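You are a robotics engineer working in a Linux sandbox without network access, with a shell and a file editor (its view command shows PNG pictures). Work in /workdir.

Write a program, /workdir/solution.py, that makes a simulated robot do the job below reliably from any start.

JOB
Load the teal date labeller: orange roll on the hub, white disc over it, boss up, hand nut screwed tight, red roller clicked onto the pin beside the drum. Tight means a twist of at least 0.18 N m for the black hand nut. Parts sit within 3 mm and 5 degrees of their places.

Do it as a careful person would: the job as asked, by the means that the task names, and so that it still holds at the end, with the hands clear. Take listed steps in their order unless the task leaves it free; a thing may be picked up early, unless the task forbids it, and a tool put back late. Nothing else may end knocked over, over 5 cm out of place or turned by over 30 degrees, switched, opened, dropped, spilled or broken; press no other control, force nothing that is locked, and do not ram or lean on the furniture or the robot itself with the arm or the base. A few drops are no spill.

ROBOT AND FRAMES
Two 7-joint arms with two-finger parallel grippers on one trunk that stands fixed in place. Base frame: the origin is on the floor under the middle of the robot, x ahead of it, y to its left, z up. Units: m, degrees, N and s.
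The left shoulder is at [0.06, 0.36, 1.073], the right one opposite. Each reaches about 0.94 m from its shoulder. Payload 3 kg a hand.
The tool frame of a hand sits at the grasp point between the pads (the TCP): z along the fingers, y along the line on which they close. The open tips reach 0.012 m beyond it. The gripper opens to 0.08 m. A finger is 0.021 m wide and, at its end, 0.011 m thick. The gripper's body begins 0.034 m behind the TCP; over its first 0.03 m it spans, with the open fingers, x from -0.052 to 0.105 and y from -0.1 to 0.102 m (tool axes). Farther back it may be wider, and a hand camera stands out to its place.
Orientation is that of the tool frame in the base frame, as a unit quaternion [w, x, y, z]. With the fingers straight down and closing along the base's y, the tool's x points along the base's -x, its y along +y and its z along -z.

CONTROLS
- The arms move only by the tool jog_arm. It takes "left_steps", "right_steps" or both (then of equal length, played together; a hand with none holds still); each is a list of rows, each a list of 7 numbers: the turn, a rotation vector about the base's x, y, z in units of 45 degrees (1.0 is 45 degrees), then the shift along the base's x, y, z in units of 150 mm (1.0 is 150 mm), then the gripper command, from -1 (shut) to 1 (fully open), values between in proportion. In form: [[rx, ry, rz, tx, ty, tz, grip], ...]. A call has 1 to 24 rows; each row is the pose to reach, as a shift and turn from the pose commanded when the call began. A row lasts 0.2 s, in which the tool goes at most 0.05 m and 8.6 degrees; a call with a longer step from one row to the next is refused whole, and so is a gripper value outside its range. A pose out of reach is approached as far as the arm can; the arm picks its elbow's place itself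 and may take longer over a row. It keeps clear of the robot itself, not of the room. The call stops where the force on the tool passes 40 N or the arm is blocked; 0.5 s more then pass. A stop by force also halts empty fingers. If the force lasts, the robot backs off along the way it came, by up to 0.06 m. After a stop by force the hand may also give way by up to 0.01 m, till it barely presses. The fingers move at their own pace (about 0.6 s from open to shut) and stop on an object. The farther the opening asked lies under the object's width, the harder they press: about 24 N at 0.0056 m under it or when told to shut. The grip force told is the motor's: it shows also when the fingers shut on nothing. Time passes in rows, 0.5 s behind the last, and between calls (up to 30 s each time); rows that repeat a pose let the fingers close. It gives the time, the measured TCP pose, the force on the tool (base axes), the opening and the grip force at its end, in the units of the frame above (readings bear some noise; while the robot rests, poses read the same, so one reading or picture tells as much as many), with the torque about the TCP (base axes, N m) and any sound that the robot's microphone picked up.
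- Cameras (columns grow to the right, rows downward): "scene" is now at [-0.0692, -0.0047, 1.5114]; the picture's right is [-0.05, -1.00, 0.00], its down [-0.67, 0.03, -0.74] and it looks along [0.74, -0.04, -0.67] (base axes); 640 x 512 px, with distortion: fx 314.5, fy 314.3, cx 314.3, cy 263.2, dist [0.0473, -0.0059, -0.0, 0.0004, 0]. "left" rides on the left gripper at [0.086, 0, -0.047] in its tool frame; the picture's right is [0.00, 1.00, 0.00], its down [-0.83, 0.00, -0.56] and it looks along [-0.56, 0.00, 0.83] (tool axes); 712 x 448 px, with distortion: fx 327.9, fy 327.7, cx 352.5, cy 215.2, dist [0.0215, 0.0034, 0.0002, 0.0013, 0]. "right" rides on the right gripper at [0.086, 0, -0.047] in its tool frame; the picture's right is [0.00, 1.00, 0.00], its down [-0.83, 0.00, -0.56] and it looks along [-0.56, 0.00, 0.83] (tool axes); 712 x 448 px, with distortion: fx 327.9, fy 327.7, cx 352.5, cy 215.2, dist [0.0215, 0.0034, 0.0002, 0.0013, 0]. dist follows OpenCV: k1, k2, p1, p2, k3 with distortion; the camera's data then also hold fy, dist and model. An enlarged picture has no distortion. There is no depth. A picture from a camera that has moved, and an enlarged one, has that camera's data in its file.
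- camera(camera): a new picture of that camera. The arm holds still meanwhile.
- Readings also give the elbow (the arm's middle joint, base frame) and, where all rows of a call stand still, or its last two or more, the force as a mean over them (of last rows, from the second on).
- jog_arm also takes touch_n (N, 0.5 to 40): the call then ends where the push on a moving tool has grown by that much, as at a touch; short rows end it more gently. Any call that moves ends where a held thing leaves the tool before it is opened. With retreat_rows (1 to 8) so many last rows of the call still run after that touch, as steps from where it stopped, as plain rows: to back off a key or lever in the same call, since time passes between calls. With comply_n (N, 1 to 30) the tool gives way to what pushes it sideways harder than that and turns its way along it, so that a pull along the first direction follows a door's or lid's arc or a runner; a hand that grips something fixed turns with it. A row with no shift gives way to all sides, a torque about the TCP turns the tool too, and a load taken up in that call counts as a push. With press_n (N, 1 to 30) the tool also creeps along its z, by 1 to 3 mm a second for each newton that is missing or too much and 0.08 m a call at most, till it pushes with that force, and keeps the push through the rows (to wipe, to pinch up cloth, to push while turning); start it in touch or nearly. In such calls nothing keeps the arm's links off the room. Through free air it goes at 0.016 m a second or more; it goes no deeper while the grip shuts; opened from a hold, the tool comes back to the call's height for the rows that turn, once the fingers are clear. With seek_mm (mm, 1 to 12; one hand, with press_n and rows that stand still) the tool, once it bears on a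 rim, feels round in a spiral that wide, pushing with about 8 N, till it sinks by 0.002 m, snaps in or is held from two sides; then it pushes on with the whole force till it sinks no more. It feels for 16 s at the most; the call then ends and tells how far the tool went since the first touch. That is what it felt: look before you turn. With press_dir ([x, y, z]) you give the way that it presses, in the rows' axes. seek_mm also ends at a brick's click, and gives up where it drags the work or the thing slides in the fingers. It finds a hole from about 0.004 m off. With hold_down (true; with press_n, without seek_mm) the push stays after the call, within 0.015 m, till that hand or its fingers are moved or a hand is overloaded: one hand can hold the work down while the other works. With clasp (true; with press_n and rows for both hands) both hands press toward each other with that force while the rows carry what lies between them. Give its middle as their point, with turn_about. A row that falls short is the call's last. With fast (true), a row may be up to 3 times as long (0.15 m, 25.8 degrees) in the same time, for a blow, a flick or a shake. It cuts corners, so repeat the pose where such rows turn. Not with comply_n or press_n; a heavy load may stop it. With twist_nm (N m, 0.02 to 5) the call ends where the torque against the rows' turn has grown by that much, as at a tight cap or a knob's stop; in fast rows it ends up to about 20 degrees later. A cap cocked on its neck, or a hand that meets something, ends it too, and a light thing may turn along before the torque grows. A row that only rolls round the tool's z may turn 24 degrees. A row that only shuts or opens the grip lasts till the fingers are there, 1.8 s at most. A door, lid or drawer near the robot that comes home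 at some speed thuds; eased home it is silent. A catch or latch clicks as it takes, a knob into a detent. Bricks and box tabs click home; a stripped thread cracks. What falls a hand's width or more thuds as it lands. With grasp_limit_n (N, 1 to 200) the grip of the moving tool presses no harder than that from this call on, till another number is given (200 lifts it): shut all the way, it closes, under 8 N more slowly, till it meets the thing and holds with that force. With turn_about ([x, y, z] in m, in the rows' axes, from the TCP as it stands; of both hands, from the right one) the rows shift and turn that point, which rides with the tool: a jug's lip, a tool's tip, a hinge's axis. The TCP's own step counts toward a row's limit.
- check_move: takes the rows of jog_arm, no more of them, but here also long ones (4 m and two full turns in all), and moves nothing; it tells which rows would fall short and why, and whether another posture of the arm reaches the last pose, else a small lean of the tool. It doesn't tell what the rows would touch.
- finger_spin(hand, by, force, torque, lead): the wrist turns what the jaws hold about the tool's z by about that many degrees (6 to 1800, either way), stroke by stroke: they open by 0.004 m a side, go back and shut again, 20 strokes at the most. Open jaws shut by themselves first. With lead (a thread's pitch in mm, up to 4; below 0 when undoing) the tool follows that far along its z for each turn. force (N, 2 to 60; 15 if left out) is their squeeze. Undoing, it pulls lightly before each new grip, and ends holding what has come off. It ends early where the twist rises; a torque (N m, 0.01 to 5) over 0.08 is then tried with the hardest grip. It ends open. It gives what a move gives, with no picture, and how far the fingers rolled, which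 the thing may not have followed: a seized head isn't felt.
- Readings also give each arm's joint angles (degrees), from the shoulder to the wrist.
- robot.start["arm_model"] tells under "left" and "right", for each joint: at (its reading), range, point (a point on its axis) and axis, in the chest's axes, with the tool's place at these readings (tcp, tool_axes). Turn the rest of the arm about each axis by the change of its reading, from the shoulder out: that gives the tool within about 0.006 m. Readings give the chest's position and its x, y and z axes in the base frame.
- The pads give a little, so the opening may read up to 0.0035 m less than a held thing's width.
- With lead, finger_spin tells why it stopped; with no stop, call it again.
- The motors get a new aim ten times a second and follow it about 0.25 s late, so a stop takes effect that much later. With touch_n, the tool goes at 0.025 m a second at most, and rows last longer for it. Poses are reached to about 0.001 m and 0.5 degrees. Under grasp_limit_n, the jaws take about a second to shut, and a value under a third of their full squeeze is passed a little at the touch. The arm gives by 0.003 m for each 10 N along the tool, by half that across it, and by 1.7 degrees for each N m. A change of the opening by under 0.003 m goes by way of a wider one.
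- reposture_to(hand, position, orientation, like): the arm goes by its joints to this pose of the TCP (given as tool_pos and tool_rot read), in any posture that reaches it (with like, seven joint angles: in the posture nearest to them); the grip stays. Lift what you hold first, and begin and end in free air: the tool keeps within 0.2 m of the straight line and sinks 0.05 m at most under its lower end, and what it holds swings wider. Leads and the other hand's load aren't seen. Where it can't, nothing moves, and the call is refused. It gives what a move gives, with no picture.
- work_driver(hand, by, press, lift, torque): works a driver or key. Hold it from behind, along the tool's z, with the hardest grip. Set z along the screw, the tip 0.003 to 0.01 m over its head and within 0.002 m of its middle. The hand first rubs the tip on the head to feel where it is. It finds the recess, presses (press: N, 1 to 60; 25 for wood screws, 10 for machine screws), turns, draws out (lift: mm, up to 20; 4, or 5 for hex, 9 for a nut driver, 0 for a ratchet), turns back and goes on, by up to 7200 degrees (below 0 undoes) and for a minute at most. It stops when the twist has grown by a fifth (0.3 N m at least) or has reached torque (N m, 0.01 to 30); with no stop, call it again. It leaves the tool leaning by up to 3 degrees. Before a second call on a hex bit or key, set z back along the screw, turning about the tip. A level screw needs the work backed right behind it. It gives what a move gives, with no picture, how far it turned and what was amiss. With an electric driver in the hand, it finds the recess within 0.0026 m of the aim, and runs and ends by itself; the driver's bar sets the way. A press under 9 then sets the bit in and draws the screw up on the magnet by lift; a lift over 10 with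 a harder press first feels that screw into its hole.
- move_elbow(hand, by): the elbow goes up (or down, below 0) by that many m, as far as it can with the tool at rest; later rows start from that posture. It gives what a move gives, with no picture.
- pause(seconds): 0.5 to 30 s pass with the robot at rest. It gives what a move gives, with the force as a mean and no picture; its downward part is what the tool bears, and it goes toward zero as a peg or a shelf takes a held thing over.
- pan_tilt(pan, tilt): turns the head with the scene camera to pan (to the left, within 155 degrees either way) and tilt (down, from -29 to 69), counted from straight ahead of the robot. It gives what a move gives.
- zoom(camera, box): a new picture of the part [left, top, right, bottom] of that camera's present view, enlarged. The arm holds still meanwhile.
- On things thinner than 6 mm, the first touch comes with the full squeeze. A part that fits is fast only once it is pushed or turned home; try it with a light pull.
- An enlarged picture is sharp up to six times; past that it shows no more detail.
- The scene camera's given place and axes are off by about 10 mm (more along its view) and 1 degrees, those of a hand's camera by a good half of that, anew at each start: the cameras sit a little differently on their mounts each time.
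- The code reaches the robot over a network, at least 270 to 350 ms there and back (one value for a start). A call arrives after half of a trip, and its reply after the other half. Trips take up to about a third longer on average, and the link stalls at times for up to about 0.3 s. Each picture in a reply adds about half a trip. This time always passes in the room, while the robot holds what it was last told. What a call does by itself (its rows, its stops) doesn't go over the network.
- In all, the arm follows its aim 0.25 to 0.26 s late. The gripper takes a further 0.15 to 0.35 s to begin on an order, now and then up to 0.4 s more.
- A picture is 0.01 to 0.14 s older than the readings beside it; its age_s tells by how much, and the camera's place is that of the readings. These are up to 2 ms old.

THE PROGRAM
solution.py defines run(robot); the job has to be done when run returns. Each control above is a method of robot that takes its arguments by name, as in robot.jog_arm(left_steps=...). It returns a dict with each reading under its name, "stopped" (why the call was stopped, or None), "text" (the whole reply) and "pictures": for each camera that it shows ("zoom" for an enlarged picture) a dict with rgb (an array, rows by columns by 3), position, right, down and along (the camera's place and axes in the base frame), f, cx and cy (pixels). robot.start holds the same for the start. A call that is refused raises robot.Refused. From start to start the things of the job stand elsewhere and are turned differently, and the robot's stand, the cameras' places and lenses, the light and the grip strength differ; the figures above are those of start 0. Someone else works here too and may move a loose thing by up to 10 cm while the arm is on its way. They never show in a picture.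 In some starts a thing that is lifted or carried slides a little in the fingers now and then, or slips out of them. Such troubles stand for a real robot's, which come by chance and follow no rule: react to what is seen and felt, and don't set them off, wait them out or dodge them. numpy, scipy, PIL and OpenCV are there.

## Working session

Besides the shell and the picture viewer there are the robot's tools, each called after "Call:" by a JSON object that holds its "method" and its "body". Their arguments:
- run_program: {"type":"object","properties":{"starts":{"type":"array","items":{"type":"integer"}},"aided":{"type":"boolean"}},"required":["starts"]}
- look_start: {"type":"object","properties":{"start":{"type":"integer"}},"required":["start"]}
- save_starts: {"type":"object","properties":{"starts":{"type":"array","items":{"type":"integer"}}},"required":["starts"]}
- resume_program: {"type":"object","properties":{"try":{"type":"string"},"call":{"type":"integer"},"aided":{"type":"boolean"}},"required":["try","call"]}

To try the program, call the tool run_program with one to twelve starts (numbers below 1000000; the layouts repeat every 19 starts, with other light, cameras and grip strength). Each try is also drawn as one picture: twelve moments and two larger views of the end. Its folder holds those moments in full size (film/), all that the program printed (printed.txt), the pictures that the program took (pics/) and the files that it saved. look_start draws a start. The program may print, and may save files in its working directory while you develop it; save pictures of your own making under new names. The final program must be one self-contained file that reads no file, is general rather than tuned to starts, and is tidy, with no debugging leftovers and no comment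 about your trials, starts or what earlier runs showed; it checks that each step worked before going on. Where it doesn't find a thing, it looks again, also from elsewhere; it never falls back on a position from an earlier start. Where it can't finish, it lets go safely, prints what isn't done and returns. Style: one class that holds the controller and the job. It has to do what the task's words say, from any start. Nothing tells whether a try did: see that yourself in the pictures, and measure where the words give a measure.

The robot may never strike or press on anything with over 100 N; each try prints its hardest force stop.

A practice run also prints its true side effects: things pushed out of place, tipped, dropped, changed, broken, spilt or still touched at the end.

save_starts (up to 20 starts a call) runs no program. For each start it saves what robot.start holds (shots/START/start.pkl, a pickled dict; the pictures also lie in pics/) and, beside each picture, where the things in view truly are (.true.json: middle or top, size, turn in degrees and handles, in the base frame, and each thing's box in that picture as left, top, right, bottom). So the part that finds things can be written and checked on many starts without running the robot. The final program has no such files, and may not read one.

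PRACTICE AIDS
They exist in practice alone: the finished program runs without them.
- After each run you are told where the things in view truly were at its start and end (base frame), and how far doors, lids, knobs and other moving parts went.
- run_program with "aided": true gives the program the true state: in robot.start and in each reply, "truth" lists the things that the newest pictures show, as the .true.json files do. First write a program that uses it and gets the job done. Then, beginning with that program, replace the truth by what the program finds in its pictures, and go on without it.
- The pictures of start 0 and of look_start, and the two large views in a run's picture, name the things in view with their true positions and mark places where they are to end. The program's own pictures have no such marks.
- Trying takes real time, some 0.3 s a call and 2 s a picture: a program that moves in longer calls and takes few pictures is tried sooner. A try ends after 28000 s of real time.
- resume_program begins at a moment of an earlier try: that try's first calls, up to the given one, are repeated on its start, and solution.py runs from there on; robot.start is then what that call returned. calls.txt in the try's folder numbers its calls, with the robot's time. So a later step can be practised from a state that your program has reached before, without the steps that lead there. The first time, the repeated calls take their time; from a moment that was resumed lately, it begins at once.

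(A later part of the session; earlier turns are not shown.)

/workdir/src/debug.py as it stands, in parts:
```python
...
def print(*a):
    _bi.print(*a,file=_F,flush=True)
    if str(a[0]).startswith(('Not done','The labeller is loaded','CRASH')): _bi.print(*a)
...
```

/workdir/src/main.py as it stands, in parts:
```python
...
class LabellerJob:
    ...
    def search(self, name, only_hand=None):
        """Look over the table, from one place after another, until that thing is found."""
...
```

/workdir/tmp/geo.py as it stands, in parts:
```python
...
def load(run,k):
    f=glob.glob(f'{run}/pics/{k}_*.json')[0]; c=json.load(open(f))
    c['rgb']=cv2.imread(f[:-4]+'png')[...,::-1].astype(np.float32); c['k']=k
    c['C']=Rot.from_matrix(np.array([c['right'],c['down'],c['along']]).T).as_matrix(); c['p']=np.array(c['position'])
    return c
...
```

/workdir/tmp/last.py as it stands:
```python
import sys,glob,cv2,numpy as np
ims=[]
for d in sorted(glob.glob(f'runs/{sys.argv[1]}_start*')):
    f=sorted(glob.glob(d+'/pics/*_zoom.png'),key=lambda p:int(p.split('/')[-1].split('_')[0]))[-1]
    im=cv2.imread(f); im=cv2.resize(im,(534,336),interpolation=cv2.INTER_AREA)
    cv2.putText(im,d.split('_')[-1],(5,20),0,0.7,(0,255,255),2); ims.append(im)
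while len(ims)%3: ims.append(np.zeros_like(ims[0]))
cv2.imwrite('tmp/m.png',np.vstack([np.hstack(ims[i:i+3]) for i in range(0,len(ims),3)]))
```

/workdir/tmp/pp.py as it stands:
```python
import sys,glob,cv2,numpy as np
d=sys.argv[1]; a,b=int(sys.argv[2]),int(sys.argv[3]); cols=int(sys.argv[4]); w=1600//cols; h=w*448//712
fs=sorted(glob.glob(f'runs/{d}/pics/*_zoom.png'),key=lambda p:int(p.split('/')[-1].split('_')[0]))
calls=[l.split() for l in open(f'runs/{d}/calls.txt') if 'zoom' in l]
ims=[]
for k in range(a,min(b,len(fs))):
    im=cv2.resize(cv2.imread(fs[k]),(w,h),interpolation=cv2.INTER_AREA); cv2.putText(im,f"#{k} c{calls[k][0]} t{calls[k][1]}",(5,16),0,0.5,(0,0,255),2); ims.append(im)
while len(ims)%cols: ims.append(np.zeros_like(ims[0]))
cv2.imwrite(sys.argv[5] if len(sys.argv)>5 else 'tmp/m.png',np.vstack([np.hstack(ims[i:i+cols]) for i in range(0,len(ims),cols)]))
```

```bash
cd /workdir; cp src/main.py solution.py; python3 - <<'E'
import re,glob
for f in sorted(glob.glob('runs/02[1-79]*/debug.txt')+glob.glob('runs/03*/debug.txt')):
    lab=None; a=b=None; tw=None; nut=None; grip=None
    for l in open(f):
        m=re.search(r'fit (labeller|nut) .*truth \[[^\]]*\] yaw (\S+)',l)
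        if m:
            if m[1]=='labeller': lab=float(m[2])
            else: nut=float(m[2])
        if 'twist_nm' in l: grip=re.search(r'gap \S+ (\S+)',l)[1]
        if 'TWISTS' in l: tw=l.strip()[7:]
        if l.startswith('Done: put the nut'): a=nut-lab
        if l.startswith('Done: screw'): b=nut-lab; break
    if b is not None: print(f.split('/')[1],'turned',int((a-b)%360),'end rel',int(b%360),'grip',grip,tw[-42:])
E
```

```text
021_start13 turned 19 end rel 199 grip 38.2 [0.1, 0.2, 0.13, 0.24, 0.28, 0.28]
021_start15 turned 21 end rel 200 grip 22.7 [0.07, 0.22, 0.21, 0.27, 0.42]
021_start19 turned 21 end rel 48 grip 21.4 , 0.12, 0.1, 0.09, 0.17, 0.29, 0.27, 0.43]
021_start20 turned 23 end rel 323 grip 40.4 [0.09, 0.19, 0.12, 0.28, 0.33, 0.35]
021_start22 turned 24 end rel 229 grip 27.9 [0.1, 0.08, 0.21, 0.09, 0.44, 0.36]
021_start28 turned 18 end rel 238 grip 43.8 [0.03, 0.05, 0.13, 0.23, 0.26, 0.3]
021_start29 turned 23 end rel 204 grip 37.2 [0.07, 0.24, 0.19, 0.14, 0.38, 0.5]
021_start36 turned 27 end rel 193 grip 31.1 [0.08, 0.19, 0.05, 0.28, 0.19, 0.24, 0.38]
021_start37 turned 19 end rel 126 grip 23.9 [0.07, 0.09, 0.24, 0.29, 0.34]
021_start49 turned 23 end rel 84 grip 22.8 [0.08, 0.15, 0.2, 0.23, 0.26, 0.38]
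021_start5 turned 24 end rel 258 grip 33.9 [0.23, 0.42, 0.4]
021_start6 turned 21 end rel 59 grip 23.3  0.16, 0.22, 0.12, 0.14, 0.18, 0.31, 0.39]
024_start0 turned 19 end rel 344 grip 24.0 [0.16, 0.09, 0.22, 0.39, 0.25]
024_start2 turned 22 end rel 41 grip 37.2 [0.2, 0.1, 0.09, 0.25, 0.47]
024_start4 turned 20 end rel 243 grip 32.8 [0.12, 0.22, 0.28, 0.21, 0.32]
024_start7 turned 15 end rel 174 grip 38.5 [0.11, 0.21, 0.2, 0.35]
024_start8 turned 21 end rel 330 grip 31.4 [0.09, 0.07, 0.25, 0.13, 0.4]
024_start9 turned 23 end rel 48 grip 37.1 [0.09, 0.19, 0.22, 0.18, 0.2, 0.39]
025_start1 turned 27 end rel 14 grip 39.3 [0.07, 0.08, 0.17, 0.33, 0.09, 0.32, 0.53]
025_start3 turned 22 end rel 322 grip 20.8 [0.07, 0.17, 0.11, 0.15, 0.36, 0.34]
025_start7 turned 23 end rel 164 grip 37.4 [0.09, 0.12, 0.19, 0.33, 0.21, 0.36]
025_start9 turned 20 end rel 318 grip 37.2 [0.08, 0.22, 0.15, 0.31, 0.39]
026_start10 turned 28 end rel 151 grip 25.0  0.19, 0.03, 0.26, 0.19, 0.15, 0.41, 0.48]
026_start2 turned 23 end rel 147 grip 36.6 [0.08, 0.12, 0.23, 0.26, 0.23, 0.44]
026_start4 turned 20 end rel 279 grip 33.1 [0.15, 0.13, 0.19, 0.29, 0.33]
027_start100 turned 24 end rel 259 grip 35.1 [0.31, 0.29, 0.44]
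027_start101 turned 35 end rel 36 grip 27.3 [0.1, 0.19, 0.25, 0.31, 0.41]
027_start102 turned 20 end rel 135 grip 40.2 [0.12, 0.2, 0.21, 0.15, 0.34, 0.35]
027_start103 turned 23 end rel 169 grip 25.0 [0.09, 0.12, 0.1, 0.26, 0.37, 0.37]
027_start104 turned 21 end rel 234 grip 33.8 [0.09, 0.16, 0.13, 0.13, 0.33, 0.22, 0.37]
027_start105 turned 28 end rel 229 grip 28.4 [0.15, 0.15, 0.09, 0.12, 0.34, 0.24, 0.51]
027_start106 turned 20 end rel 88 grip 38.8 [0.06, 0.1, 0.15, 0.24, 0.31, 0.28]
027_start107 turned 19 end rel 182 grip 20.7 8, 0.1, 0.2, 0.17, 0.08, 0.27, 0.24, 0.39]
027_start108 turned 36 end rel 177 grip 40.4 [0.11, 0.11, 0.2, 0.16, 0.27, 0.39]
027_start109 turned 23 end rel 143 grip 41.1 [0.11, 0.15, 0.18, 0.26, 0.25, 0.41]
029_start110 turned 20 end rel 207 grip 40.7 [0.11, 0.18, 0.21, 0.27, 0.27, 0.23]
029_start113 turned 22 end rel 123 grip 24.3  0.09, 0.11, 0.15, 0.26, 0.17, 0.17, 0.48]
031_start124 turned 15 end rel 240 grip 40.8 [0.12, 0.16, 0.26, 0.34]
031_start128 turned 27 end rel 137 grip 43.8 [0.01, 0.27, 0.24, 0.58]
032_start110 turned 19 end rel 207 grip 41.0 [0.11, 0.14, 0.19, 0.25, 0.4]
032_start120 turned 22 end rel 48 grip 21.0 [0.11, 0.14, 0.07, 0.29, 0.25, 0.4]
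```

```bash
cd /workdir; cmp solution.py runs/030_start120/solution.py && cmp solution.py src/main.py && echo same
```

```text
same
```

Call:
{"method": "run_program", "body": {"starts": [130,131,132,133,134,135,136,137,138,139]}}

```text
start 130: the program ran to its end; ended at 485 s after 244 calls; force stops 0; side effects: none; picture: runs/035_start130/film.png
truly, at the start (base frame, m): date labeller middle [0.68, 0.016, 0.887], turned -92.0 degrees; orange label roll middle [0.658, 0.271, 0.861], turned 70.0 degrees; white guide disc middle [0.717, 0.172, 0.858], turned 144.0 degrees; black hand nut middle [0.576, -0.032, 0.858], turned 173.0 degrees; red ink roller middle [0.78, -0.04, 0.87], turned 55.0 degrees
truly, at the end (base frame, m): date labeller middle [0.681, 0.016, 0.887], turned -92.0 degrees; orange label roll middle [0.682, 0.061, 0.885], turned 50.0 degrees; white guide disc middle [0.682, 0.061, 0.904], turned 94.0 degrees; black hand nut middle [0.682, 0.061, 0.921], turned 139.0 degrees; red ink roller middle [0.701, -0.021, 0.894], turned 59.0 degrees
truly, parts that move: bench scale tare button slides from 0 (shut) to 2 (open) mm: -0 at the start, -0 to -0 on the way, -0 at the end; scale power switch turns from -9 (shut) to 9 (open) degrees: -9 at the start, -9 to -9 on the way, -9 at the end; ink pad lid turns from 0 (shut) to 175 (open) degrees: -0 at the start, -0 to -0 on the way, -0 at the end; print key slides from 0 (shut) to 3 (open) mm: -0 at the start, -0 to -0 on the way, -0 at the end; printer power switch turns from -9 (shut) to 9 (open) degrees: -9 at the start, -9 to -9 on the way, -9 at the end; printer lid latch slides from 0 (shut) to 7 (open) mm: -0 at the start, -0 to -0 on the way, -0 at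 the end
Done: survey the table.
Trying to put the roll on the hub: the roll is no longer where it was.
Done: put the roll on the hub.
Done: put the disc over the roll.
Done: put the nut on the stud.
Done: screw the nut tight.
Done: click the roller onto its pin.
Done: clear the hands.
The labeller is loaded.

start 131: the program ran to its end; ended at 466 s after 252 calls; force stops 0; side effects: none; picture: runs/035_start131/film.png
truly, at the start (base frame, m): date labeller middle [0.672, 0.041, 0.887], turned 92.0 degrees; orange label roll middle [0.671, 0.261, 0.861], turned -149.0 degrees; white guide disc middle [0.811, 0.043, 0.858], turned 121.0 degrees; black hand nut middle [0.635, -0.13, 0.858], turned -58.0 degrees; red ink roller middle [0.71, -0.144, 0.87], turned -135.0 degrees; bench scale tare button middle [0.839, 0.325, 0.869], slid to -0.0 (shut 0.0, open 0.002); scale power switch middle [0.839, 0.438, 0.872], turned to -9.0 degrees (shut -9.0, open 9.0); goods-in card middle [0.905, 0.195, 0.85], turned -87.0 degrees
truly, at the end (base frame, m): date labeller middle [0.67, 0.041, 0.887], turned 91.0 degrees; orange label roll middle [0.671, -0.004, 0.885], turned -172.0 degrees; white guide disc middle [0.671, -0.004, 0.904], turned 82.0 degrees; black hand nut middle [0.671, -0.004, 0.921], turned -74.0 degrees; red ink roller middle [0.648, 0.076, 0.894], turned -117.0 degrees
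truly, parts that move: bench scale tare button slides from 0 (shut) to 2 (open) mm: -0 at the start, -0 to -0 on the way, -0 at the end; scale power switch turns from -9 (shut) to 9 (open) degrees: -9 at the start, -9 to -9 on the way, -9 at the end; ink pad lid turns from 0 (shut) to 175 (open) degrees: -0 at the start, -0 to -0 on the way, -0 at the end
Done: survey the table.
Done: put the roll on the hub.
Done: put the disc over the roll.
Done: put the nut on the stud.
Done: screw the nut tight.
Done: click the roller onto its pin.
Done: clear the hands.
The labeller is loaded.

start 132: the program ran to its end; ended at 460 s after 247 calls; force stops 0; side effects: none; picture: runs/035_start132/film.png
truly, at the start (base frame, m): date labeller middle [0.739, -0.025, 0.887], turned 28.0 degrees; orange label roll middle [0.666, 0.205, 0.861], turned 53.0 degrees; white guide disc middle [0.834, 0.175, 0.858], turned -177.0 degrees; black hand nut middle [0.791, -0.186, 0.858], turned 161.0 degrees; red ink roller middle [0.855, -0.185, 0.87], turned 128.0 degrees; bench scale tare button middle [0.889, 0.275, 0.869], slid to -0.0 (shut 0.0, open 0.002); scale power switch middle [0.889, 0.388, 0.872], turned to -9.0 degrees (shut -9.0, open 9.0)
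truly, at the end (base frame, m): date labeller middle [0.74, -0.025, 0.887], turned 28.0 degrees; orange label roll middle [0.7, -0.046, 0.885], turned 35.0 degrees; white guide disc middle [0.7, -0.047, 0.904], turned 164.0 degrees; black hand nut middle [0.7, -0.046, 0.921], turned 127.0 degrees; red ink roller middle [0.761, 0.012, 0.894], turned 144.0 degrees
truly, parts that move: bench scale tare button slides from 0 (shut) to 2 (open) mm: -0 at the start, -0 to -0 on the way, -0 at the end; scale power switch turns from -9 (shut) to 9 (open) degrees: -9 at the start, -9 to -9 on the way, -9 at the end; ink pad lid turns from 0 (shut) to 175 (open) degrees: -0 at the start, -0 to -0 on the way, -0 at the end; print key slides from 0 (shut) to 3 (open) mm: -0 at the start, -0 to -0 on the way, -0 at the end; printer lid latch slides from 0 (shut) to 7 (open) mm: -0 at the start, -0 to -0 on the way, -0 at the end; printer power switch turns from -9 (shut) to 9 (open) degrees: -9 at the start, -9 to -9 on the way, -9 at the end
Done: survey the table.
Done: put the roll on the hub.
Done: put the disc over the roll.
Done: put the nut on the stud.
Done: screw the nut tight.
Done: click the roller onto its pin.
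Done: clear the hands.
The labeller is loaded.

start 133: the program ran to its end; ended at 474 s after 253 calls; force stops 0; side effects: none; picture: runs/035_start133/film.png
truly, at the start (base frame, m): date labeller middle [0.634, -0.038, 0.887], turned 14.0 degrees; orange label roll middle [0.583, 0.153, 0.861], turned 45.0 degrees; white guide disc middle [0.704, 0.151, 0.858], turned -52.0 degrees; black hand nut middle [0.658, -0.21, 0.858], turned 68.0 degrees; red ink roller middle [0.721, -0.152, 0.87], turned -10.0 degrees; bench scale tare button middle [0.789, 0.275, 0.869], slid to -0.0 (shut 0.0, open 0.002); goods-in card middle [0.855, 0.145, 0.85], turned -87.0 degrees; scale power switch middle [0.789, 0.388, 0.872], turned to -9.0 degrees (shut -9.0, open 9.0); bench scale middle [0.875, 0.33, 0.859], turned -90.0 degrees
truly, at the end (base frame, m): date labeller middle [0.634, -0.038, 0.887], turned 14.0 degrees; orange label roll middle [0.59, -0.05, 0.885], turned 29.0 degrees; white guide disc middle [0.591, -0.05, 0.904], turned -73.0 degrees; black hand nut middle [0.59, -0.049, 0.921], turned 66.0 degrees; red ink roller middle [0.663, -0.008, 0.894], turned 3.0 degrees
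truly, parts that move: bench scale tare button slides from 0 (shut) to 2 (open) mm: -0 at the start, -0 to -0 on the way, -0 at the end; scale power switch turns from -9 (shut) to 9 (open) degrees: -9 at the start, -9 to -9 on the way, -9 at the end; ink pad lid turns from 0 (shut) to 175 (open) degrees: -0 at the start, -0 to -0 on the way, -0 at the end; print key slides from 0 (shut) to 3 (open) mm: -0 at the start, -0 to -0 on the way, -0 at the end; printer lid latch slides from 0 (shut) to 7 (open) mm: -0 at the start, -0 to -0 on the way, -0 at the end; printer power switch turns from -9 (shut) to 9 (open) degrees: -9 at the start, -9 to -9 on the way, -9 at the end
Done: survey the table.
Done: put the roll on the hub.
Done: put the disc over the roll.
Done: put the nut on the stud.
Done: screw the nut tight.
Done: click the roller onto its pin.
Done: clear the hands.
The labeller is loaded.

start 134: the program ran to its end; ended at 487 s after 239 calls; force stops 0; side effects: none; picture: runs/035_start134/film.png
truly, at the start (base frame, m): date labeller middle [0.605, -0.099, 0.887], turned -92.0 degrees; orange label roll middle [0.532, 0.089, 0.861], turned 68.0 degrees; white guide disc middle [0.662, 0.08, 0.858], turned -30.0 degrees; black hand nut middle [0.543, -0.262, 0.858], turned -119.0 degrees; red ink roller middle [0.741, -0.176, 0.87], turned -135.0 degrees; scale power switch middle [0.739, 0.288, 0.872], turned to -9.0 degrees (shut -9.0, open 9.0); bench scale tare button middle [0.739, 0.175, 0.869], slid to -0.0 (shut 0.0, open 0.002); bench scale middle [0.825, 0.23, 0.859], turned -90.0 degrees; goods-in card middle [0.805, 0.045, 0.85], turned -87.0 degrees; printer power switch middle [1.04, 0.28, 0.929], turned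 to -9.0 degrees (shut -9.0, open 9.0); print key middle [1.038, 0.204, 0.928], slid to -0.0 (shut 0.0, open 0.003)
truly, at the end (base frame, m): date labeller middle [0.604, -0.099, 0.887], turned -92.0 degrees; orange label roll middle [0.605, -0.054, 0.885], turned 63.0 degrees; white guide disc middle [0.605, -0.054, 0.904], turned -37.0 degrees; black hand nut middle [0.605, -0.054, 0.921], turned -151.0 degrees; red ink roller middle [0.624, -0.135, 0.894], turned -109.0 degrees
truly, parts that move: scale power switch turns from -9 (shut) to 9 (open) degrees: -9 at the start, -9 to -9 on the way, -9 at the end; bench scale tare button slides from 0 (shut) to 2 (open) mm: -0 at the start, -0 to -0 on the way, -0 at the end; printer power switch turns from -9 (shut) to 9 (open) degrees: -9 at the start, -9 to -9 on the way, -9 at the end; print key slides from 0 (shut) to 3 (open) mm: -0 at the start, -0 to -0 on the way, -0 at the end; ink pad lid turns from 0 (shut) to 175 (open) degrees: -0 at the start, -0 to -0 on the way, -0 at the end; printer lid latch slides from 0 (shut) to 7 (open) mm: -0 at the start, -0 to -0 on the way, -0 at the end
Done: survey the table.
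Done: put the roll on the hub.
Done: put the disc over the roll.
Done: put the nut on the stud.
Done: screw the nut tight.
Done: click the roller onto its pin.
Done: clear the hands.
The labeller is loaded.

start 135: the program ran to its end; ended at 599 s after 297 calls; force stops 0; side effects: none; picture: runs/035_start135/film.png
truly, at the start (base frame, m): date labeller middle [0.623, 0.033, 0.887], turned -101.0 degrees; orange label roll middle [0.583, 0.244, 0.861], turned -98.0 degrees; white guide disc middle [0.712, 0.24, 0.858], turned 68.0 degrees; black hand nut middle [0.606, -0.128, 0.858], turned 84.0 degrees; red ink roller middle [0.717, -0.117, 0.87], turned 125.0 degrees; bench scale tare button middle [0.789, 0.325, 0.869], slid to -0.0 (shut 0.0, open 0.002); scale power switch middle [0.789, 0.438, 0.872], turned to -9.0 degrees (shut -9.0, open 9.0)
truly, at the end (base frame, m): date labeller middle [0.623, 0.033, 0.887], turned -101.0 degrees; orange label roll middle [0.631, 0.077, 0.885], turned -114.0 degrees; white guide disc middle [0.632, 0.077, 0.904], turned 52.0 degrees; black hand nut middle [0.631, 0.077, 0.921], turned -72.0 degrees; red ink roller middle [0.637, -0.006, 0.894], turned 136.0 degrees
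truly, parts that move: bench scale tare button slides from 0 (shut) to 2 (open) mm: -0 at the start, -0 to -0 on the way, -0 at the end; scale power switch turns from -9 (shut) to 9 (open) degrees: -9 at the start, -9 to -9 on the way, -9 at the end; ink pad lid turns from 0 (shut) to 175 (open) degrees: -0 at the start, -0 to -0 on the way, -0 at the end; printer lid latch slides from 0 (shut) to 7 (open) mm: -0 at the start, -0 to -0 on the way, -0 at the end; printer power switch turns from -9 (shut) to 9 (open) degrees: -9 at the start, -9 to -9 on the way, -9 at the end
Done: survey the table.
The roll has not gone home; lifting it again.
Trying to put the roll on the hub: the roll cannot be lined up with its post.
Done: put the roll on the hub.
Done: put the disc over the roll.
Done: put the nut on the stud.
Done: screw the nut tight.
Done: click the roller onto its pin.
Done: clear the hands.
The labeller is loaded.

start 136: the program ran to its end; ended at 469 s after 248 calls; force stops 0; side effects: none; picture: runs/035_start136/film.png
truly, at the start (base frame, m): date labeller middle [0.693, -0.006, 0.887], turned -87.0 degrees; orange label roll middle [0.703, 0.231, 0.861], turned -132.0 degrees; white guide disc middle [0.802, 0.165, 0.858], turned 104.0 degrees; black hand nut middle [0.591, -0.04, 0.858], turned 154.0 degrees; red ink roller middle [0.827, 0.047, 0.87], turned -63.0 degrees; bench scale tare button middle [0.839, 0.325, 0.869], slid to -0.0 (shut 0.0, open 0.002); scale power switch middle [0.839, 0.438, 0.872], turned to -9.0 degrees (shut -9.0, open 9.0); goods-in card middle [0.891, 0.212, 0.85], turned -84.0 degrees
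truly, at the end (base frame, m): date labeller middle [0.694, -0.007, 0.887], turned -88.0 degrees; orange label roll middle [0.693, 0.039, 0.885], turned -148.0 degrees; white guide disc middle [0.692, 0.038, 0.904], turned 91.0 degrees; black hand nut middle [0.693, 0.038, 0.921], turned 114.0 degrees; red ink roller middle [0.718, -0.042, 0.894], turned -81.0 degrees
truly, parts that move: bench scale tare button slides from 0 (shut) to 2 (open) mm: -0 at the start, -0 to -0 on the way, -0 at the end; scale power switch turns from -9 (shut) to 9 (open) degrees: -9 at the start, -9 to -9 on the way, -9 at the end; ink pad lid turns from 0 (shut) to 175 (open) degrees: -0 at the start, -0 to -0 on the way, -0 at the end; print key slides from 0 (shut) to 3 (open) mm: -0 at the start, -0 to -0 on the way, -0 at the end; printer lid latch slides from 0 (shut) to 7 (open) mm: -0 at the start, -0 to -0 on the way, -0 at the end; printer power switch turns from -9 (shut) to 9 (open) degrees: -9 at the start, -9 to -9 on the way, -9 at the end
Done: survey the table.
Done: put the roll on the hub.
Done: put the disc over the roll.
Done: put the nut on the stud.
Done: screw the nut tight.
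Done: click the roller onto its pin.
Done: clear the hands.
The labeller is loaded.

start 137: the program ran to its end; ended at 489 s after 246 calls; force stops 0; side effects: none; picture: runs/035_start137/film.png
truly, at the start (base frame, m): date labeller middle [0.635, -0.027, 0.887], turned -89.0 degrees; orange label roll middle [0.547, 0.123, 0.861], turned 72.0 degrees; white guide disc middle [0.649, 0.178, 0.858], turned -104.0 degrees; black hand nut middle [0.54, -0.078, 0.858], turned 167.0 degrees; red ink roller middle [0.615, -0.166, 0.87], turned -17.0 degrees; bench scale tare button middle [0.789, 0.275, 0.869], slid to -0.0 (shut 0.0, open 0.002); scale power switch middle [0.789, 0.388, 0.872], turned to -9.0 degrees (shut -9.0, open 9.0); bench scale middle [0.875, 0.33, 0.859], turned -90.0 degrees; goods-in card middle [0.855, 0.145, 0.85], turned -87.0 degrees
truly, at the end (base frame, m): date labeller middle [0.634, -0.026, 0.887], turned -89.0 degrees; orange label roll middle [0.633, 0.019, 0.885], turned 62.0 degrees; white guide disc middle [0.632, 0.018, 0.904], turned -117.0 degrees; black hand nut middle [0.633, 0.019, 0.921], turned 165.0 degrees; red ink roller middle [0.657, -0.062, 0.894], turned -10.0 degrees
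truly, parts that move: bench scale tare button slides from 0 (shut) to 2 (open) mm: -0 at the start, -0 to -0 on the way, -0 at the end; scale power switch turns from -9 (shut) to 9 (open) degrees: -9 at the start, -9 to -9 on the way, -9 at the end; ink pad lid turns from 0 (shut) to 175 (open) degrees: -0 at the start, -0 to -0 on the way, -0 at the end
Done: survey the table.
Done: put the roll on the hub.
Done: put the disc over the roll.
Done: put the nut on the stud.
Done: screw the nut tight.
Done: click the roller onto its pin.
Done: clear the hands.
The labeller is loaded.

start 138: the program ran to its end; ended at 653 s after 368 calls; force stops 0; side effects: none; picture: runs/035_start138/film.png
truly, at the start (base frame, m): date labeller middle [0.791, -0.121, 0.887], turned 139.0 degrees; orange label roll middle [0.677, 0.087, 0.861], turned 53.0 degrees; white guide disc middle [0.803, 0.121, 0.858], turned -170.0 degrees; black hand nut middle [0.632, -0.233, 0.858], turned 59.0 degrees; red ink roller middle [0.749, -0.261, 0.87], turned 41.0 degrees; bench scale tare button middle [0.889, 0.225, 0.869], slid to -0.0 (shut 0.0, open 0.002); scale power switch middle [0.889, 0.338, 0.872], turned to -9.0 degrees (shut -9.0, open 9.0); goods-in card middle [0.955, 0.095, 0.85], turned -87.0 degrees; bench scale middle [0.975, 0.28, 0.859], turned -90.0 degrees
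truly, at the end (base frame, m): date labeller middle [0.791, -0.121, 0.887], turned 139.0 degrees; orange label roll middle [0.825, -0.15, 0.885], turned 29.0 degrees; white guide disc middle [0.824, -0.151, 0.904], turned 159.0 degrees; black hand nut middle [0.825, -0.15, 0.921], turned 39.0 degrees; red ink roller middle [0.749, -0.114, 0.894], turned 51.0 degrees
truly, parts that move: bench scale tare button slides from 0 (shut) to 2 (open) mm: -0 at the start, -0 to -0 on the way, -0 at the end; scale power switch turns from -9 (shut) to 9 (open) degrees: -9 at the start, -9 to -9 on the way, -9 at the end; ink pad lid turns from 0 (shut) to 175 (open) degrees: -0 at the start, -0 to -0 on the way, -0 at the end; print key slides from 0 (shut) to 3 (open) mm: -0 at the start, -0 to -0 on the way, -0 at the end; printer power switch turns from -9 (shut) to 9 (open) degrees: -9 at the start, -9 to -9 on the way, -9 at the end; printer lid latch slides from 0 (shut) to 7 (open) mm: -0 at the start, -0 to -0 on the way, -0 at the end
Done: survey the table.
Done: put the roll on the hub.
Trying to put the disc over the roll: the disc is no longer where it was.
Done: put the disc over the roll.
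Done: put the nut on the stud.
Done: screw the nut tight.
Done: click the roller onto its pin.
Done: clear the hands.
The labeller is loaded.

start 139: the program ran to its end; ended at 625 s after 285 calls; force stops 0; side effects: none; picture: runs/035_start139/film.png
truly, at the start (base frame, m): date labeller middle [0.644, -0.068, 0.887], turned 86.0 degrees; orange label roll middle [0.568, 0.119, 0.861], turned 34.0 degrees; white guide disc middle [0.764, -0.033, 0.858], turned 71.0 degrees; black hand nut middle [0.548, -0.071, 0.858], turned 170.0 degrees; red ink roller middle [0.776, -0.109, 0.87], turned -10.0 degrees; bench scale tare button middle [0.789, 0.225, 0.869], slid to -0.0 (shut 0.0, open 0.002); scale power switch middle [0.789, 0.338, 0.872], turned to -9.0 degrees (shut -9.0, open 9.0); goods-in card middle [0.855, 0.095, 0.85], turned -87.0 degrees; bench scale middle [0.875, 0.28, 0.859], turned -90.0 degrees
truly, at the end (base frame, m): date labeller middle [0.644, -0.069, 0.887], turned 86.0 degrees; orange label roll middle [0.641, -0.114, 0.885], turned -2.0 degrees; white guide disc middle [0.64, -0.114, 0.904], turned 95.0 degrees; black hand nut middle [0.64, -0.114, 0.921], turned 134.0 degrees; red ink roller middle [0.624, -0.031, 0.894], turned 11.0 degrees
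truly, parts that move: bench scale tare button slides from 0 (shut) to 2 (open) mm: -0 at the start, -0 to -0 on the way, -0 at the end; scale power switch turns from -9 (shut) to 9 (open) degrees: -9 at the start, -9 to -9 on the way, -9 at the end; ink pad lid turns from 0 (shut) to 175 (open) degrees: -0 at the start, -0 to -0 on the way, -0 at the end; print key slides from 0 (shut) to 3 (open) mm: -0 at the start, -0 to -0 on the way, -0 at the end
Done: survey the table.
Trying to put the roll on the hub: the roll slipped out of the fingers.
Trying to put the roll on the hub: the roll slipped out of the fingers.
Done: put the roll on the hub.
Done: put the disc over the roll.
Done: put the nut on the stud.
Done: screw the nut tight.
Done: click the roller onto its pin.
Done: clear the hands.
The labeller is loaded.
```

```bash
cd /workdir; python3 tmp/last.py 035; cp tmp/m.png tmp/m1.png; python3 tmp/pp.py 035_start135 13 33 5 tmp/m2.png; python3 - <<'E'
import json,glob,numpy as np
for d in ('028_start116','035_start135'):
    fs=sorted(glob.glob(f'runs/{d}/pics/*_zoom.json'),key=lambda p:int(p.split('/')[-1].split('_')[0]))
    calls=[l.split() for l in open(f'runs/{d}/calls.txt') if 'zoom' in l]
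    print(d)
    for k in range(len(fs)-18,len(fs)-7):
        j=json.load(open(fs[k])); r=j['right']
        print(' ',k,calls[k][:2],np.round(j['position'],3),'heading %.0f'%np.degrees(np.arctan2(-r[0],r[1])))
E
```

```text
028_start116
  30 ['110', '223.0'] [ 0.433 -0.148  1.115] heading 29
  31 ['115', '236.1'] [ 0.54  -0.07   0.968] heading -42
  32 ['119', '241.1'] [ 0.54  -0.07   0.914] heading -42
  33 ['130', '256.1'] [0.552 0.116 1.   ] heading -26
  34 ['132', '257.8'] [0.551 0.116 0.991] heading -27
  35 ['134', '259.6'] [0.551 0.117 0.987] heading -26
  36 ['137', '264.1'] [0.551 0.116 0.979] heading -26
  37 ['140', '268.5'] [0.551 0.117 1.025] heading -26
  38 ['147', '284.0'] [6.680e-01 1.000e-03 1.026e+00] heading 117
  39 ['239', '462.3'] [0.557 0.03  1.026] heading 33
  40 ['244', '470.6'] [ 0.486 -0.136  1.118] heading 28
035_start135
  37 ['141', '303.7'] [ 0.437 -0.146  1.117] heading 29
  38 ['146', '317.4'] [ 0.543 -0.073  0.963] heading -42
  39 ['150', '322.3'] [ 0.545 -0.071  0.913] heading -42
  40 ['157', '334.1'] [0.557 0.116 1.002] heading -27
  41 ['159', '336.2'] [0.556 0.114 0.994] heading -26
  42 ['161', '338.0'] [0.556 0.114 0.987] heading -26
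  43 ['164', '342.4'] [0.556 0.115 0.98 ] heading -26
  44 ['167', '346.9'] [0.554 0.116 1.026] heading -26
  45 ['173', '361.4'] [ 0.676 -0.     1.024] heading 117
  46 ['264', '547.8'] [0.559 0.033 1.025] heading 31
  47 ['269', '555.1'] [ 0.49  -0.138  1.117] heading 27
```

View /workdir/tmp/m1.png

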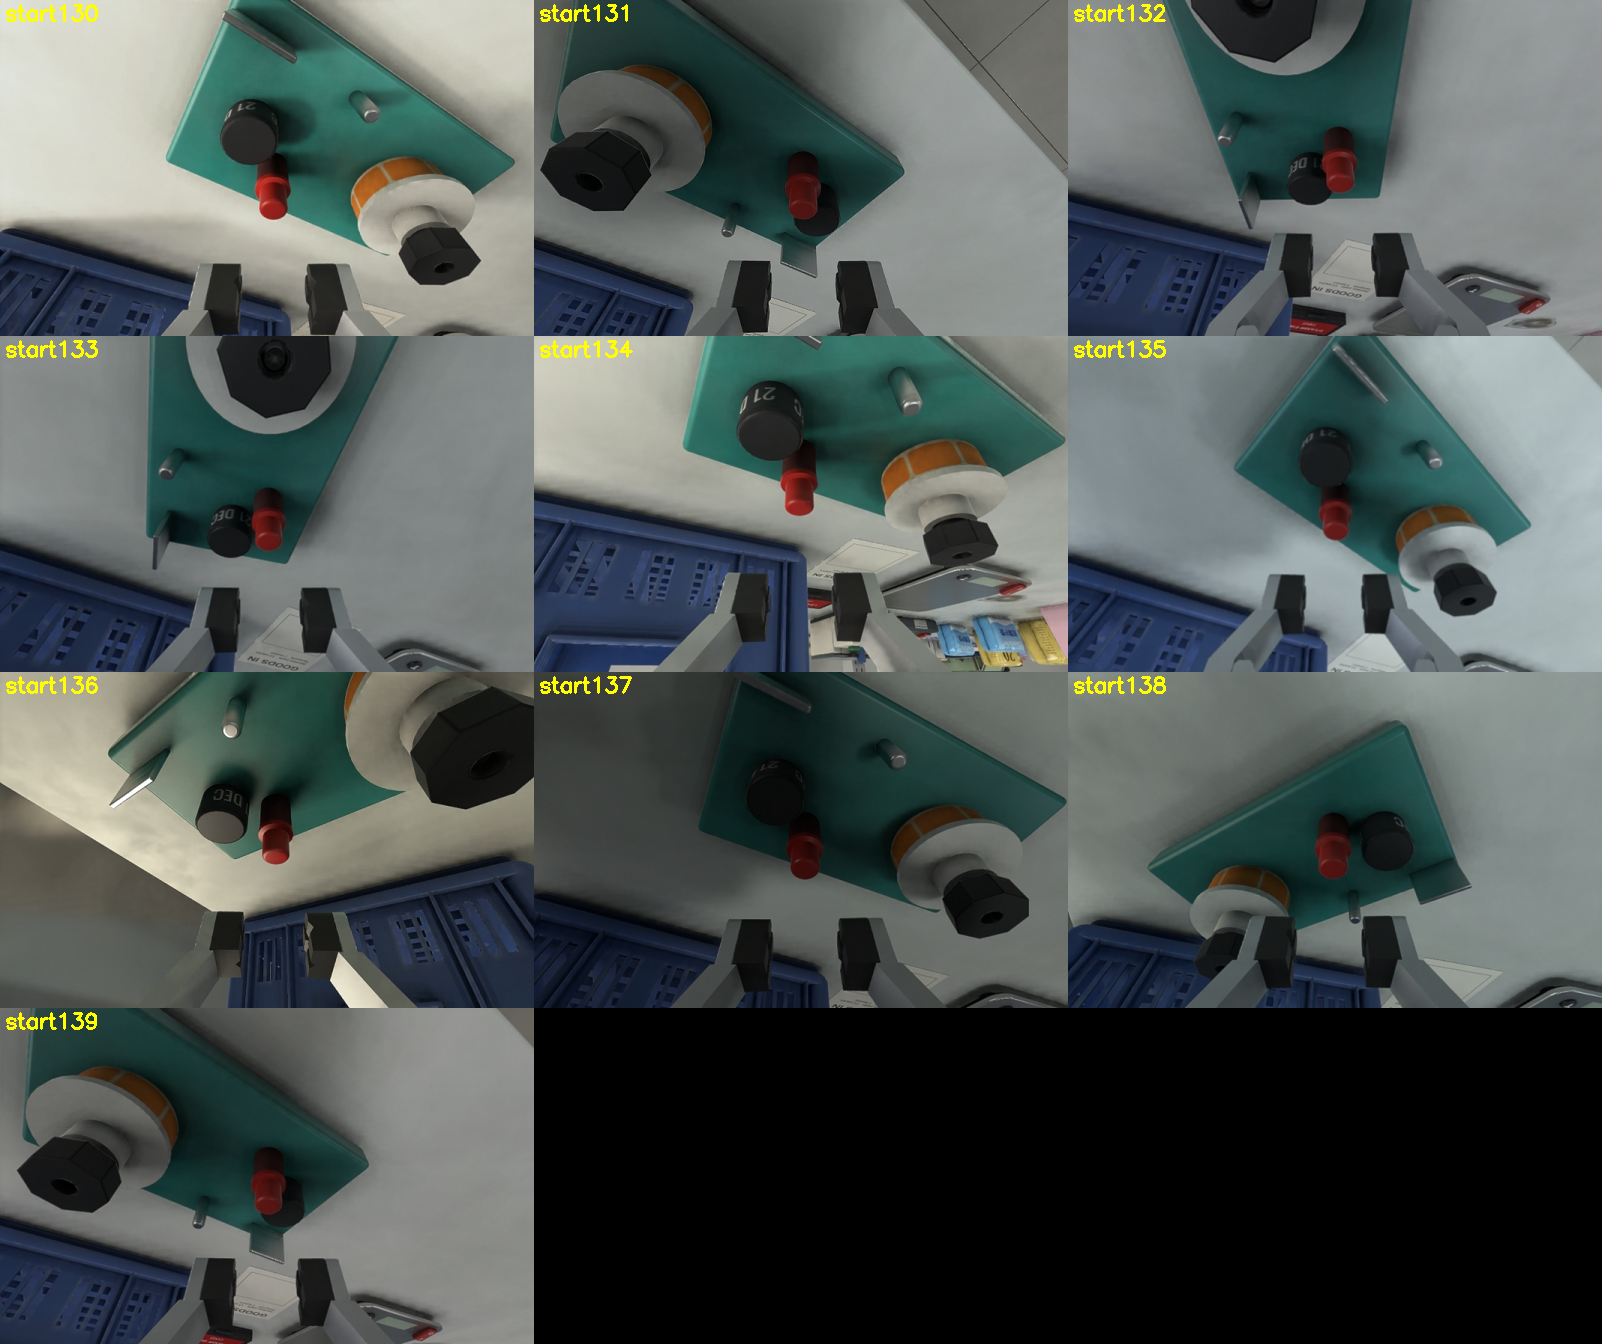

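View /workdir/tmp/m2.png

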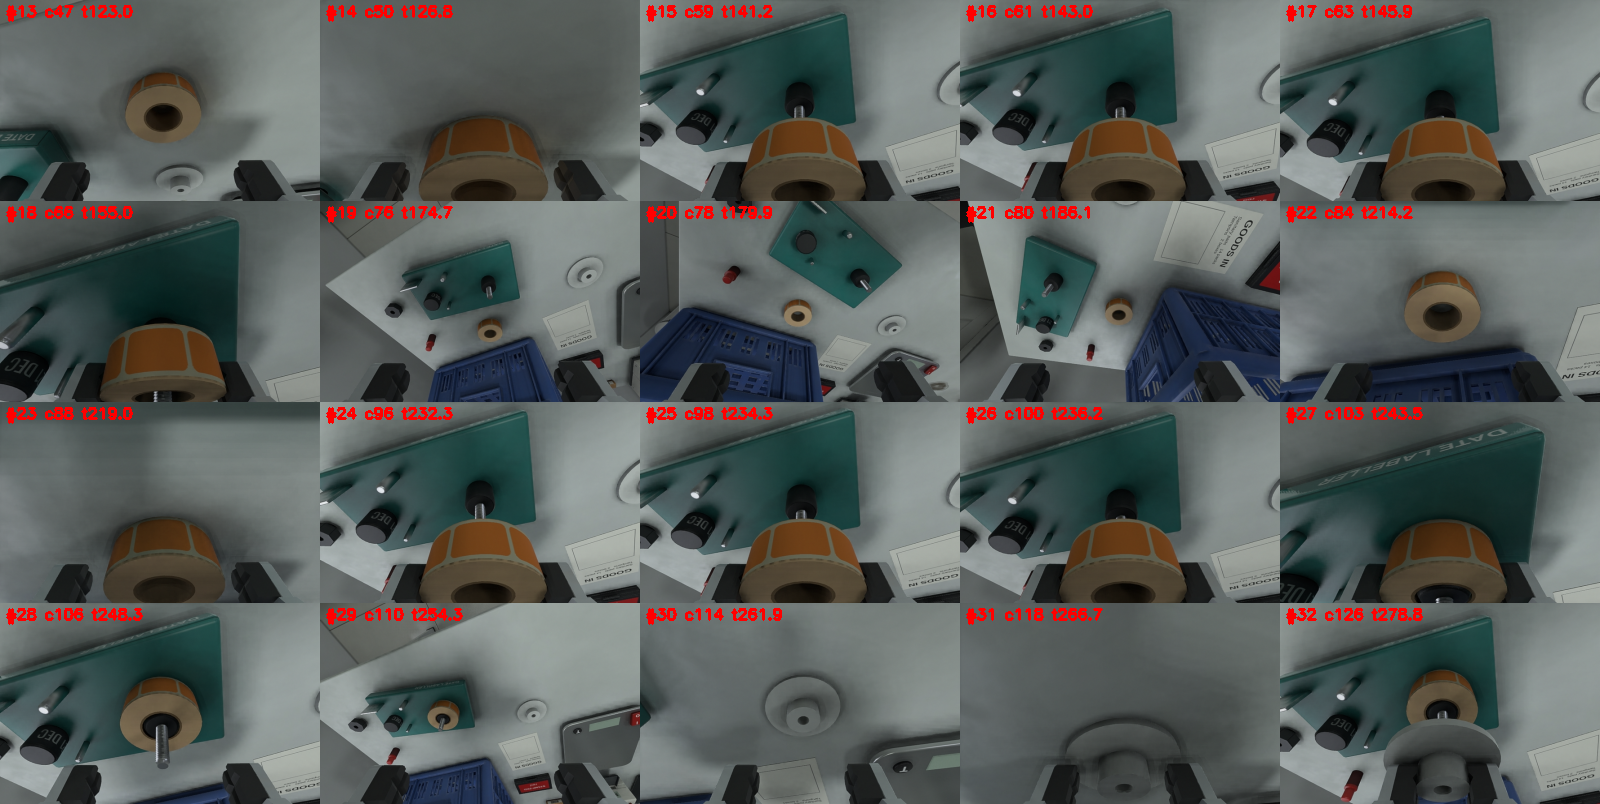

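```bash
cd /workdir; python3 - <<'E'
for d,a,b in (('028_start116',147,239),('035_start135',173,264)):
    t=[float(l.split()[1]) for l in open(f'runs/{d}/calls.txt')]
    dt=[round(t[i]-t[i-1],1) for i in range(a,b)]
    print(d,'full strokes',sum(x>3.0 for x in dt)); print(dt)
E
for d in runs/028_start* runs/030_start* runs/035_start*; do echo "$(basename $d) slips $(grep -c 'slipped out' $d/printed.txt) home $(grep -c 'not gone home' $d/printed.txt) met $(grep -c 'met something' $d/printed.txt) $(tail -1 $d/printed.txt)"; done | awk '{n++; s+=$3; a+=($3>0); h+=($5>0); m+=($7>0); ok+=($NF=="loaded.")} END{print n" tries, loaded "ok", slips "s" in "a" tries, relift in "h", touch in "m}'; cmp solution.py runs/035_start139/solution.py && echo final-file-same; python3 tmp/last.py 030
```

```text
028_start116 full strokes 14
[1.7, 1.1, 1.9, 1.1, 1.7, 3.4, 1.7, 2.4, 1.6, 3.5, 2.0, 2.3, 1.1, 2.9, 3.5, 2.2, 2.3, 1.0, 2.3, 3.4, 1.9, 2.2, 1.1, 1.1, 2.2, 3.4, 1.7, 2.4, 1.1, 1.0, 2.2, 3.5, 1.6, 2.3, 1.1, 1.7, 3.4, 1.7, 2.3, 1.0, 1.1, 2.2, 3.4, 1.5, 2.4, 2.1, 3.5, 1.6, 2.3, 1.2, 1.1, 1.0, 1.1, 1.0, 1.7, 3.5, 1.4, 2.4, 1.1, 2.3, 3.5, 2.1, 2.2, 1.1, 1.1, 2.2, 3.4, 1.9, 2.3, 1.6, 3.5, 2.1, 2.4, 1.0, 1.1, 1.0, 1.7, 3.5, 1.6, 2.3, 1.1, 2.1, 2.2, 1.1, 1.8, 1.1, 1.0, 1.1, 1.1, 2.2, 1.7, 0.3]
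035_start135 full strokes 15
[1.6, 1.1, 1.9, 1.1, 1.8, 3.5, 2.0, 2.3, 1.2, 1.1, 2.1, 3.6, 2.1, 2.3, 1.1, 1.7, 3.6, 2.1, 2.4, 1.2, 2.1, 3.6, 2.1, 2.3, 1.1, 1.2, 2.2, 3.4, 1.8, 2.3, 2.2, 3.5, 1.7, 2.3, 2.2, 3.4, 1.7, 2.3, 1.7, 3.5, 2.1, 2.3, 1.1, 2.2, 3.5, 1.7, 2.3, 2.2, 3.4, 1.7, 2.2, 1.1, 1.2, 1.1, 2.2, 3.5, 1.6, 2.3, 2.2, 3.5, 2.0, 2.4, 1.2, 2.1, 3.5, 2.1, 2.3, 1.1, 1.8, 3.4, 2.1, 2.4, 1.1, 1.1, 2.0, 3.5, 2.1, 2.3, 1.1, 1.2, 1.6, 2.3, 1.1, 1.8, 1.1, 1.1, 1.1, 1.2, 2.4, 1.7, 0.4]
30 tries, loaded 30, slips 8 in 7 tries, relift in 4, touch in 2
final-file-same
```

View /workdir/tmp/m.png

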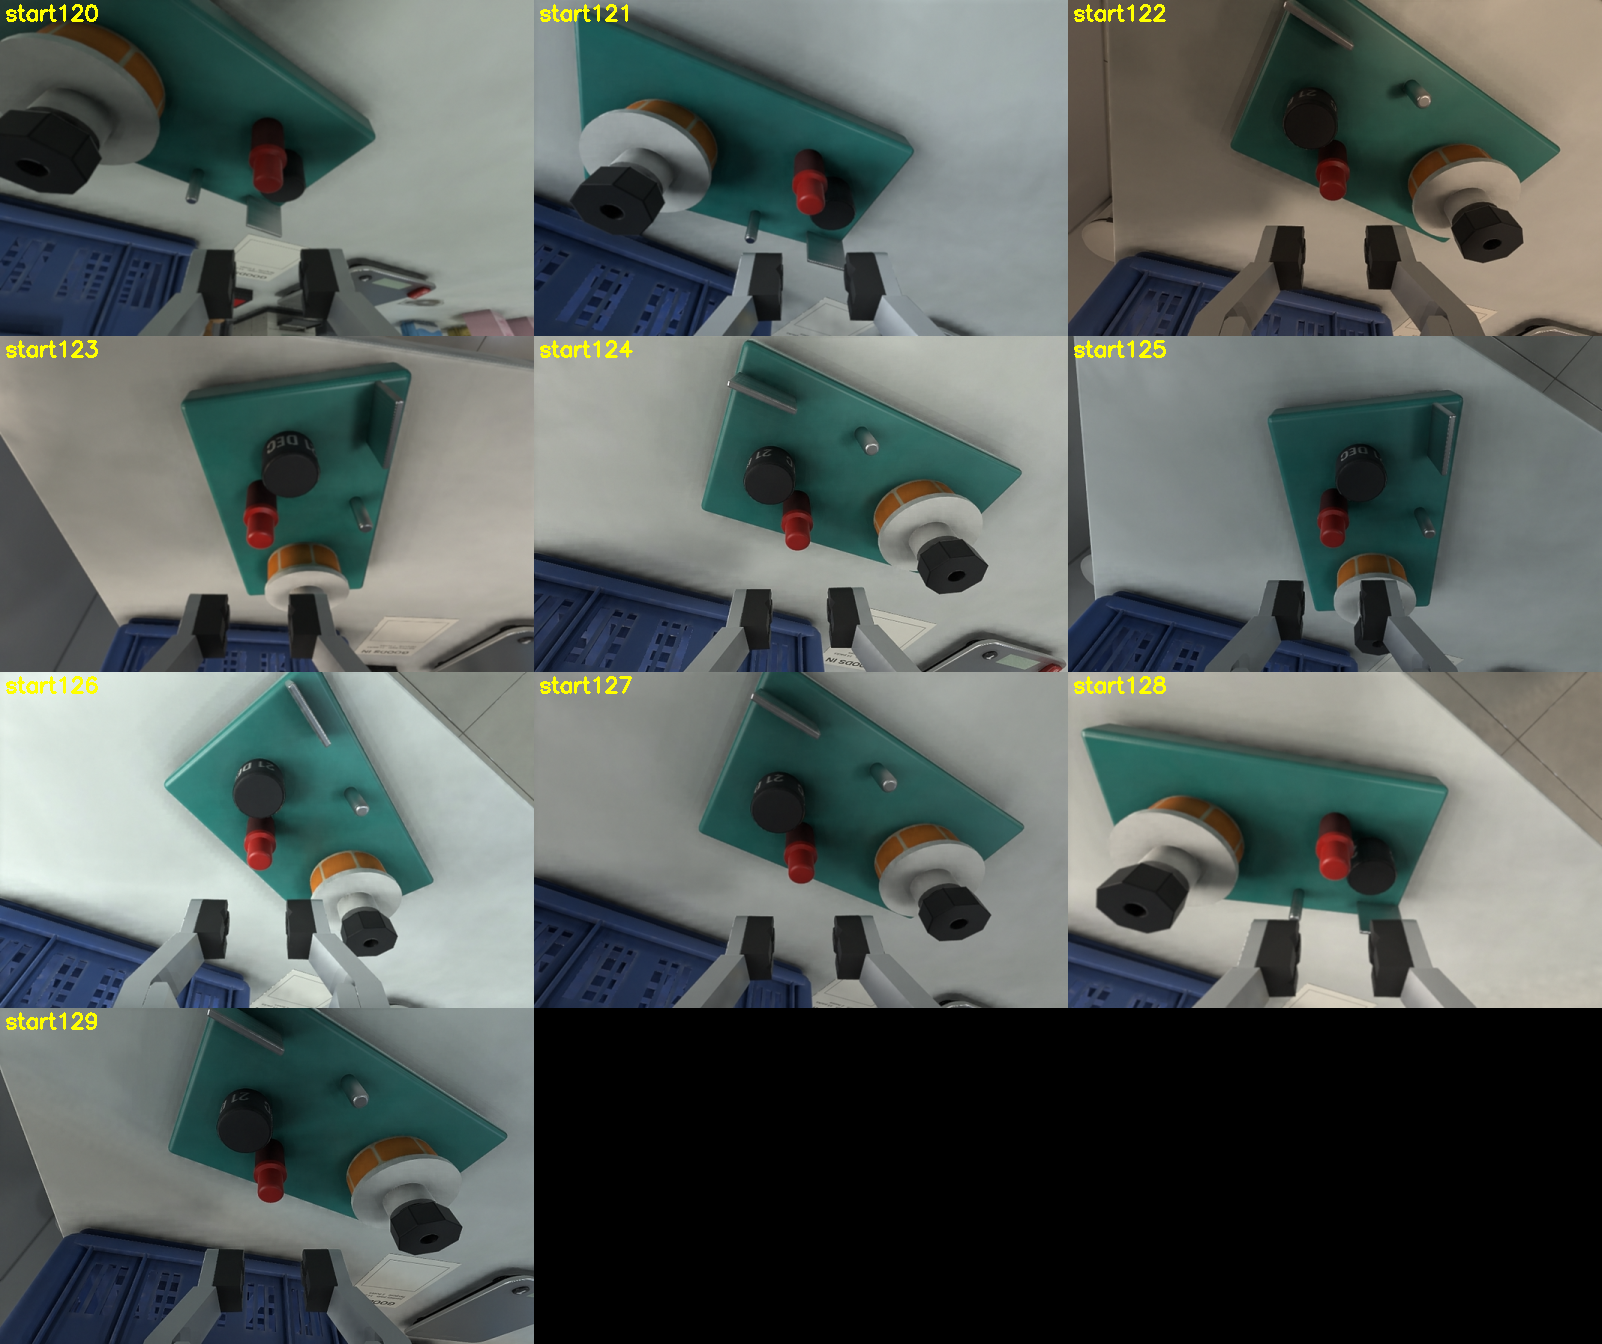

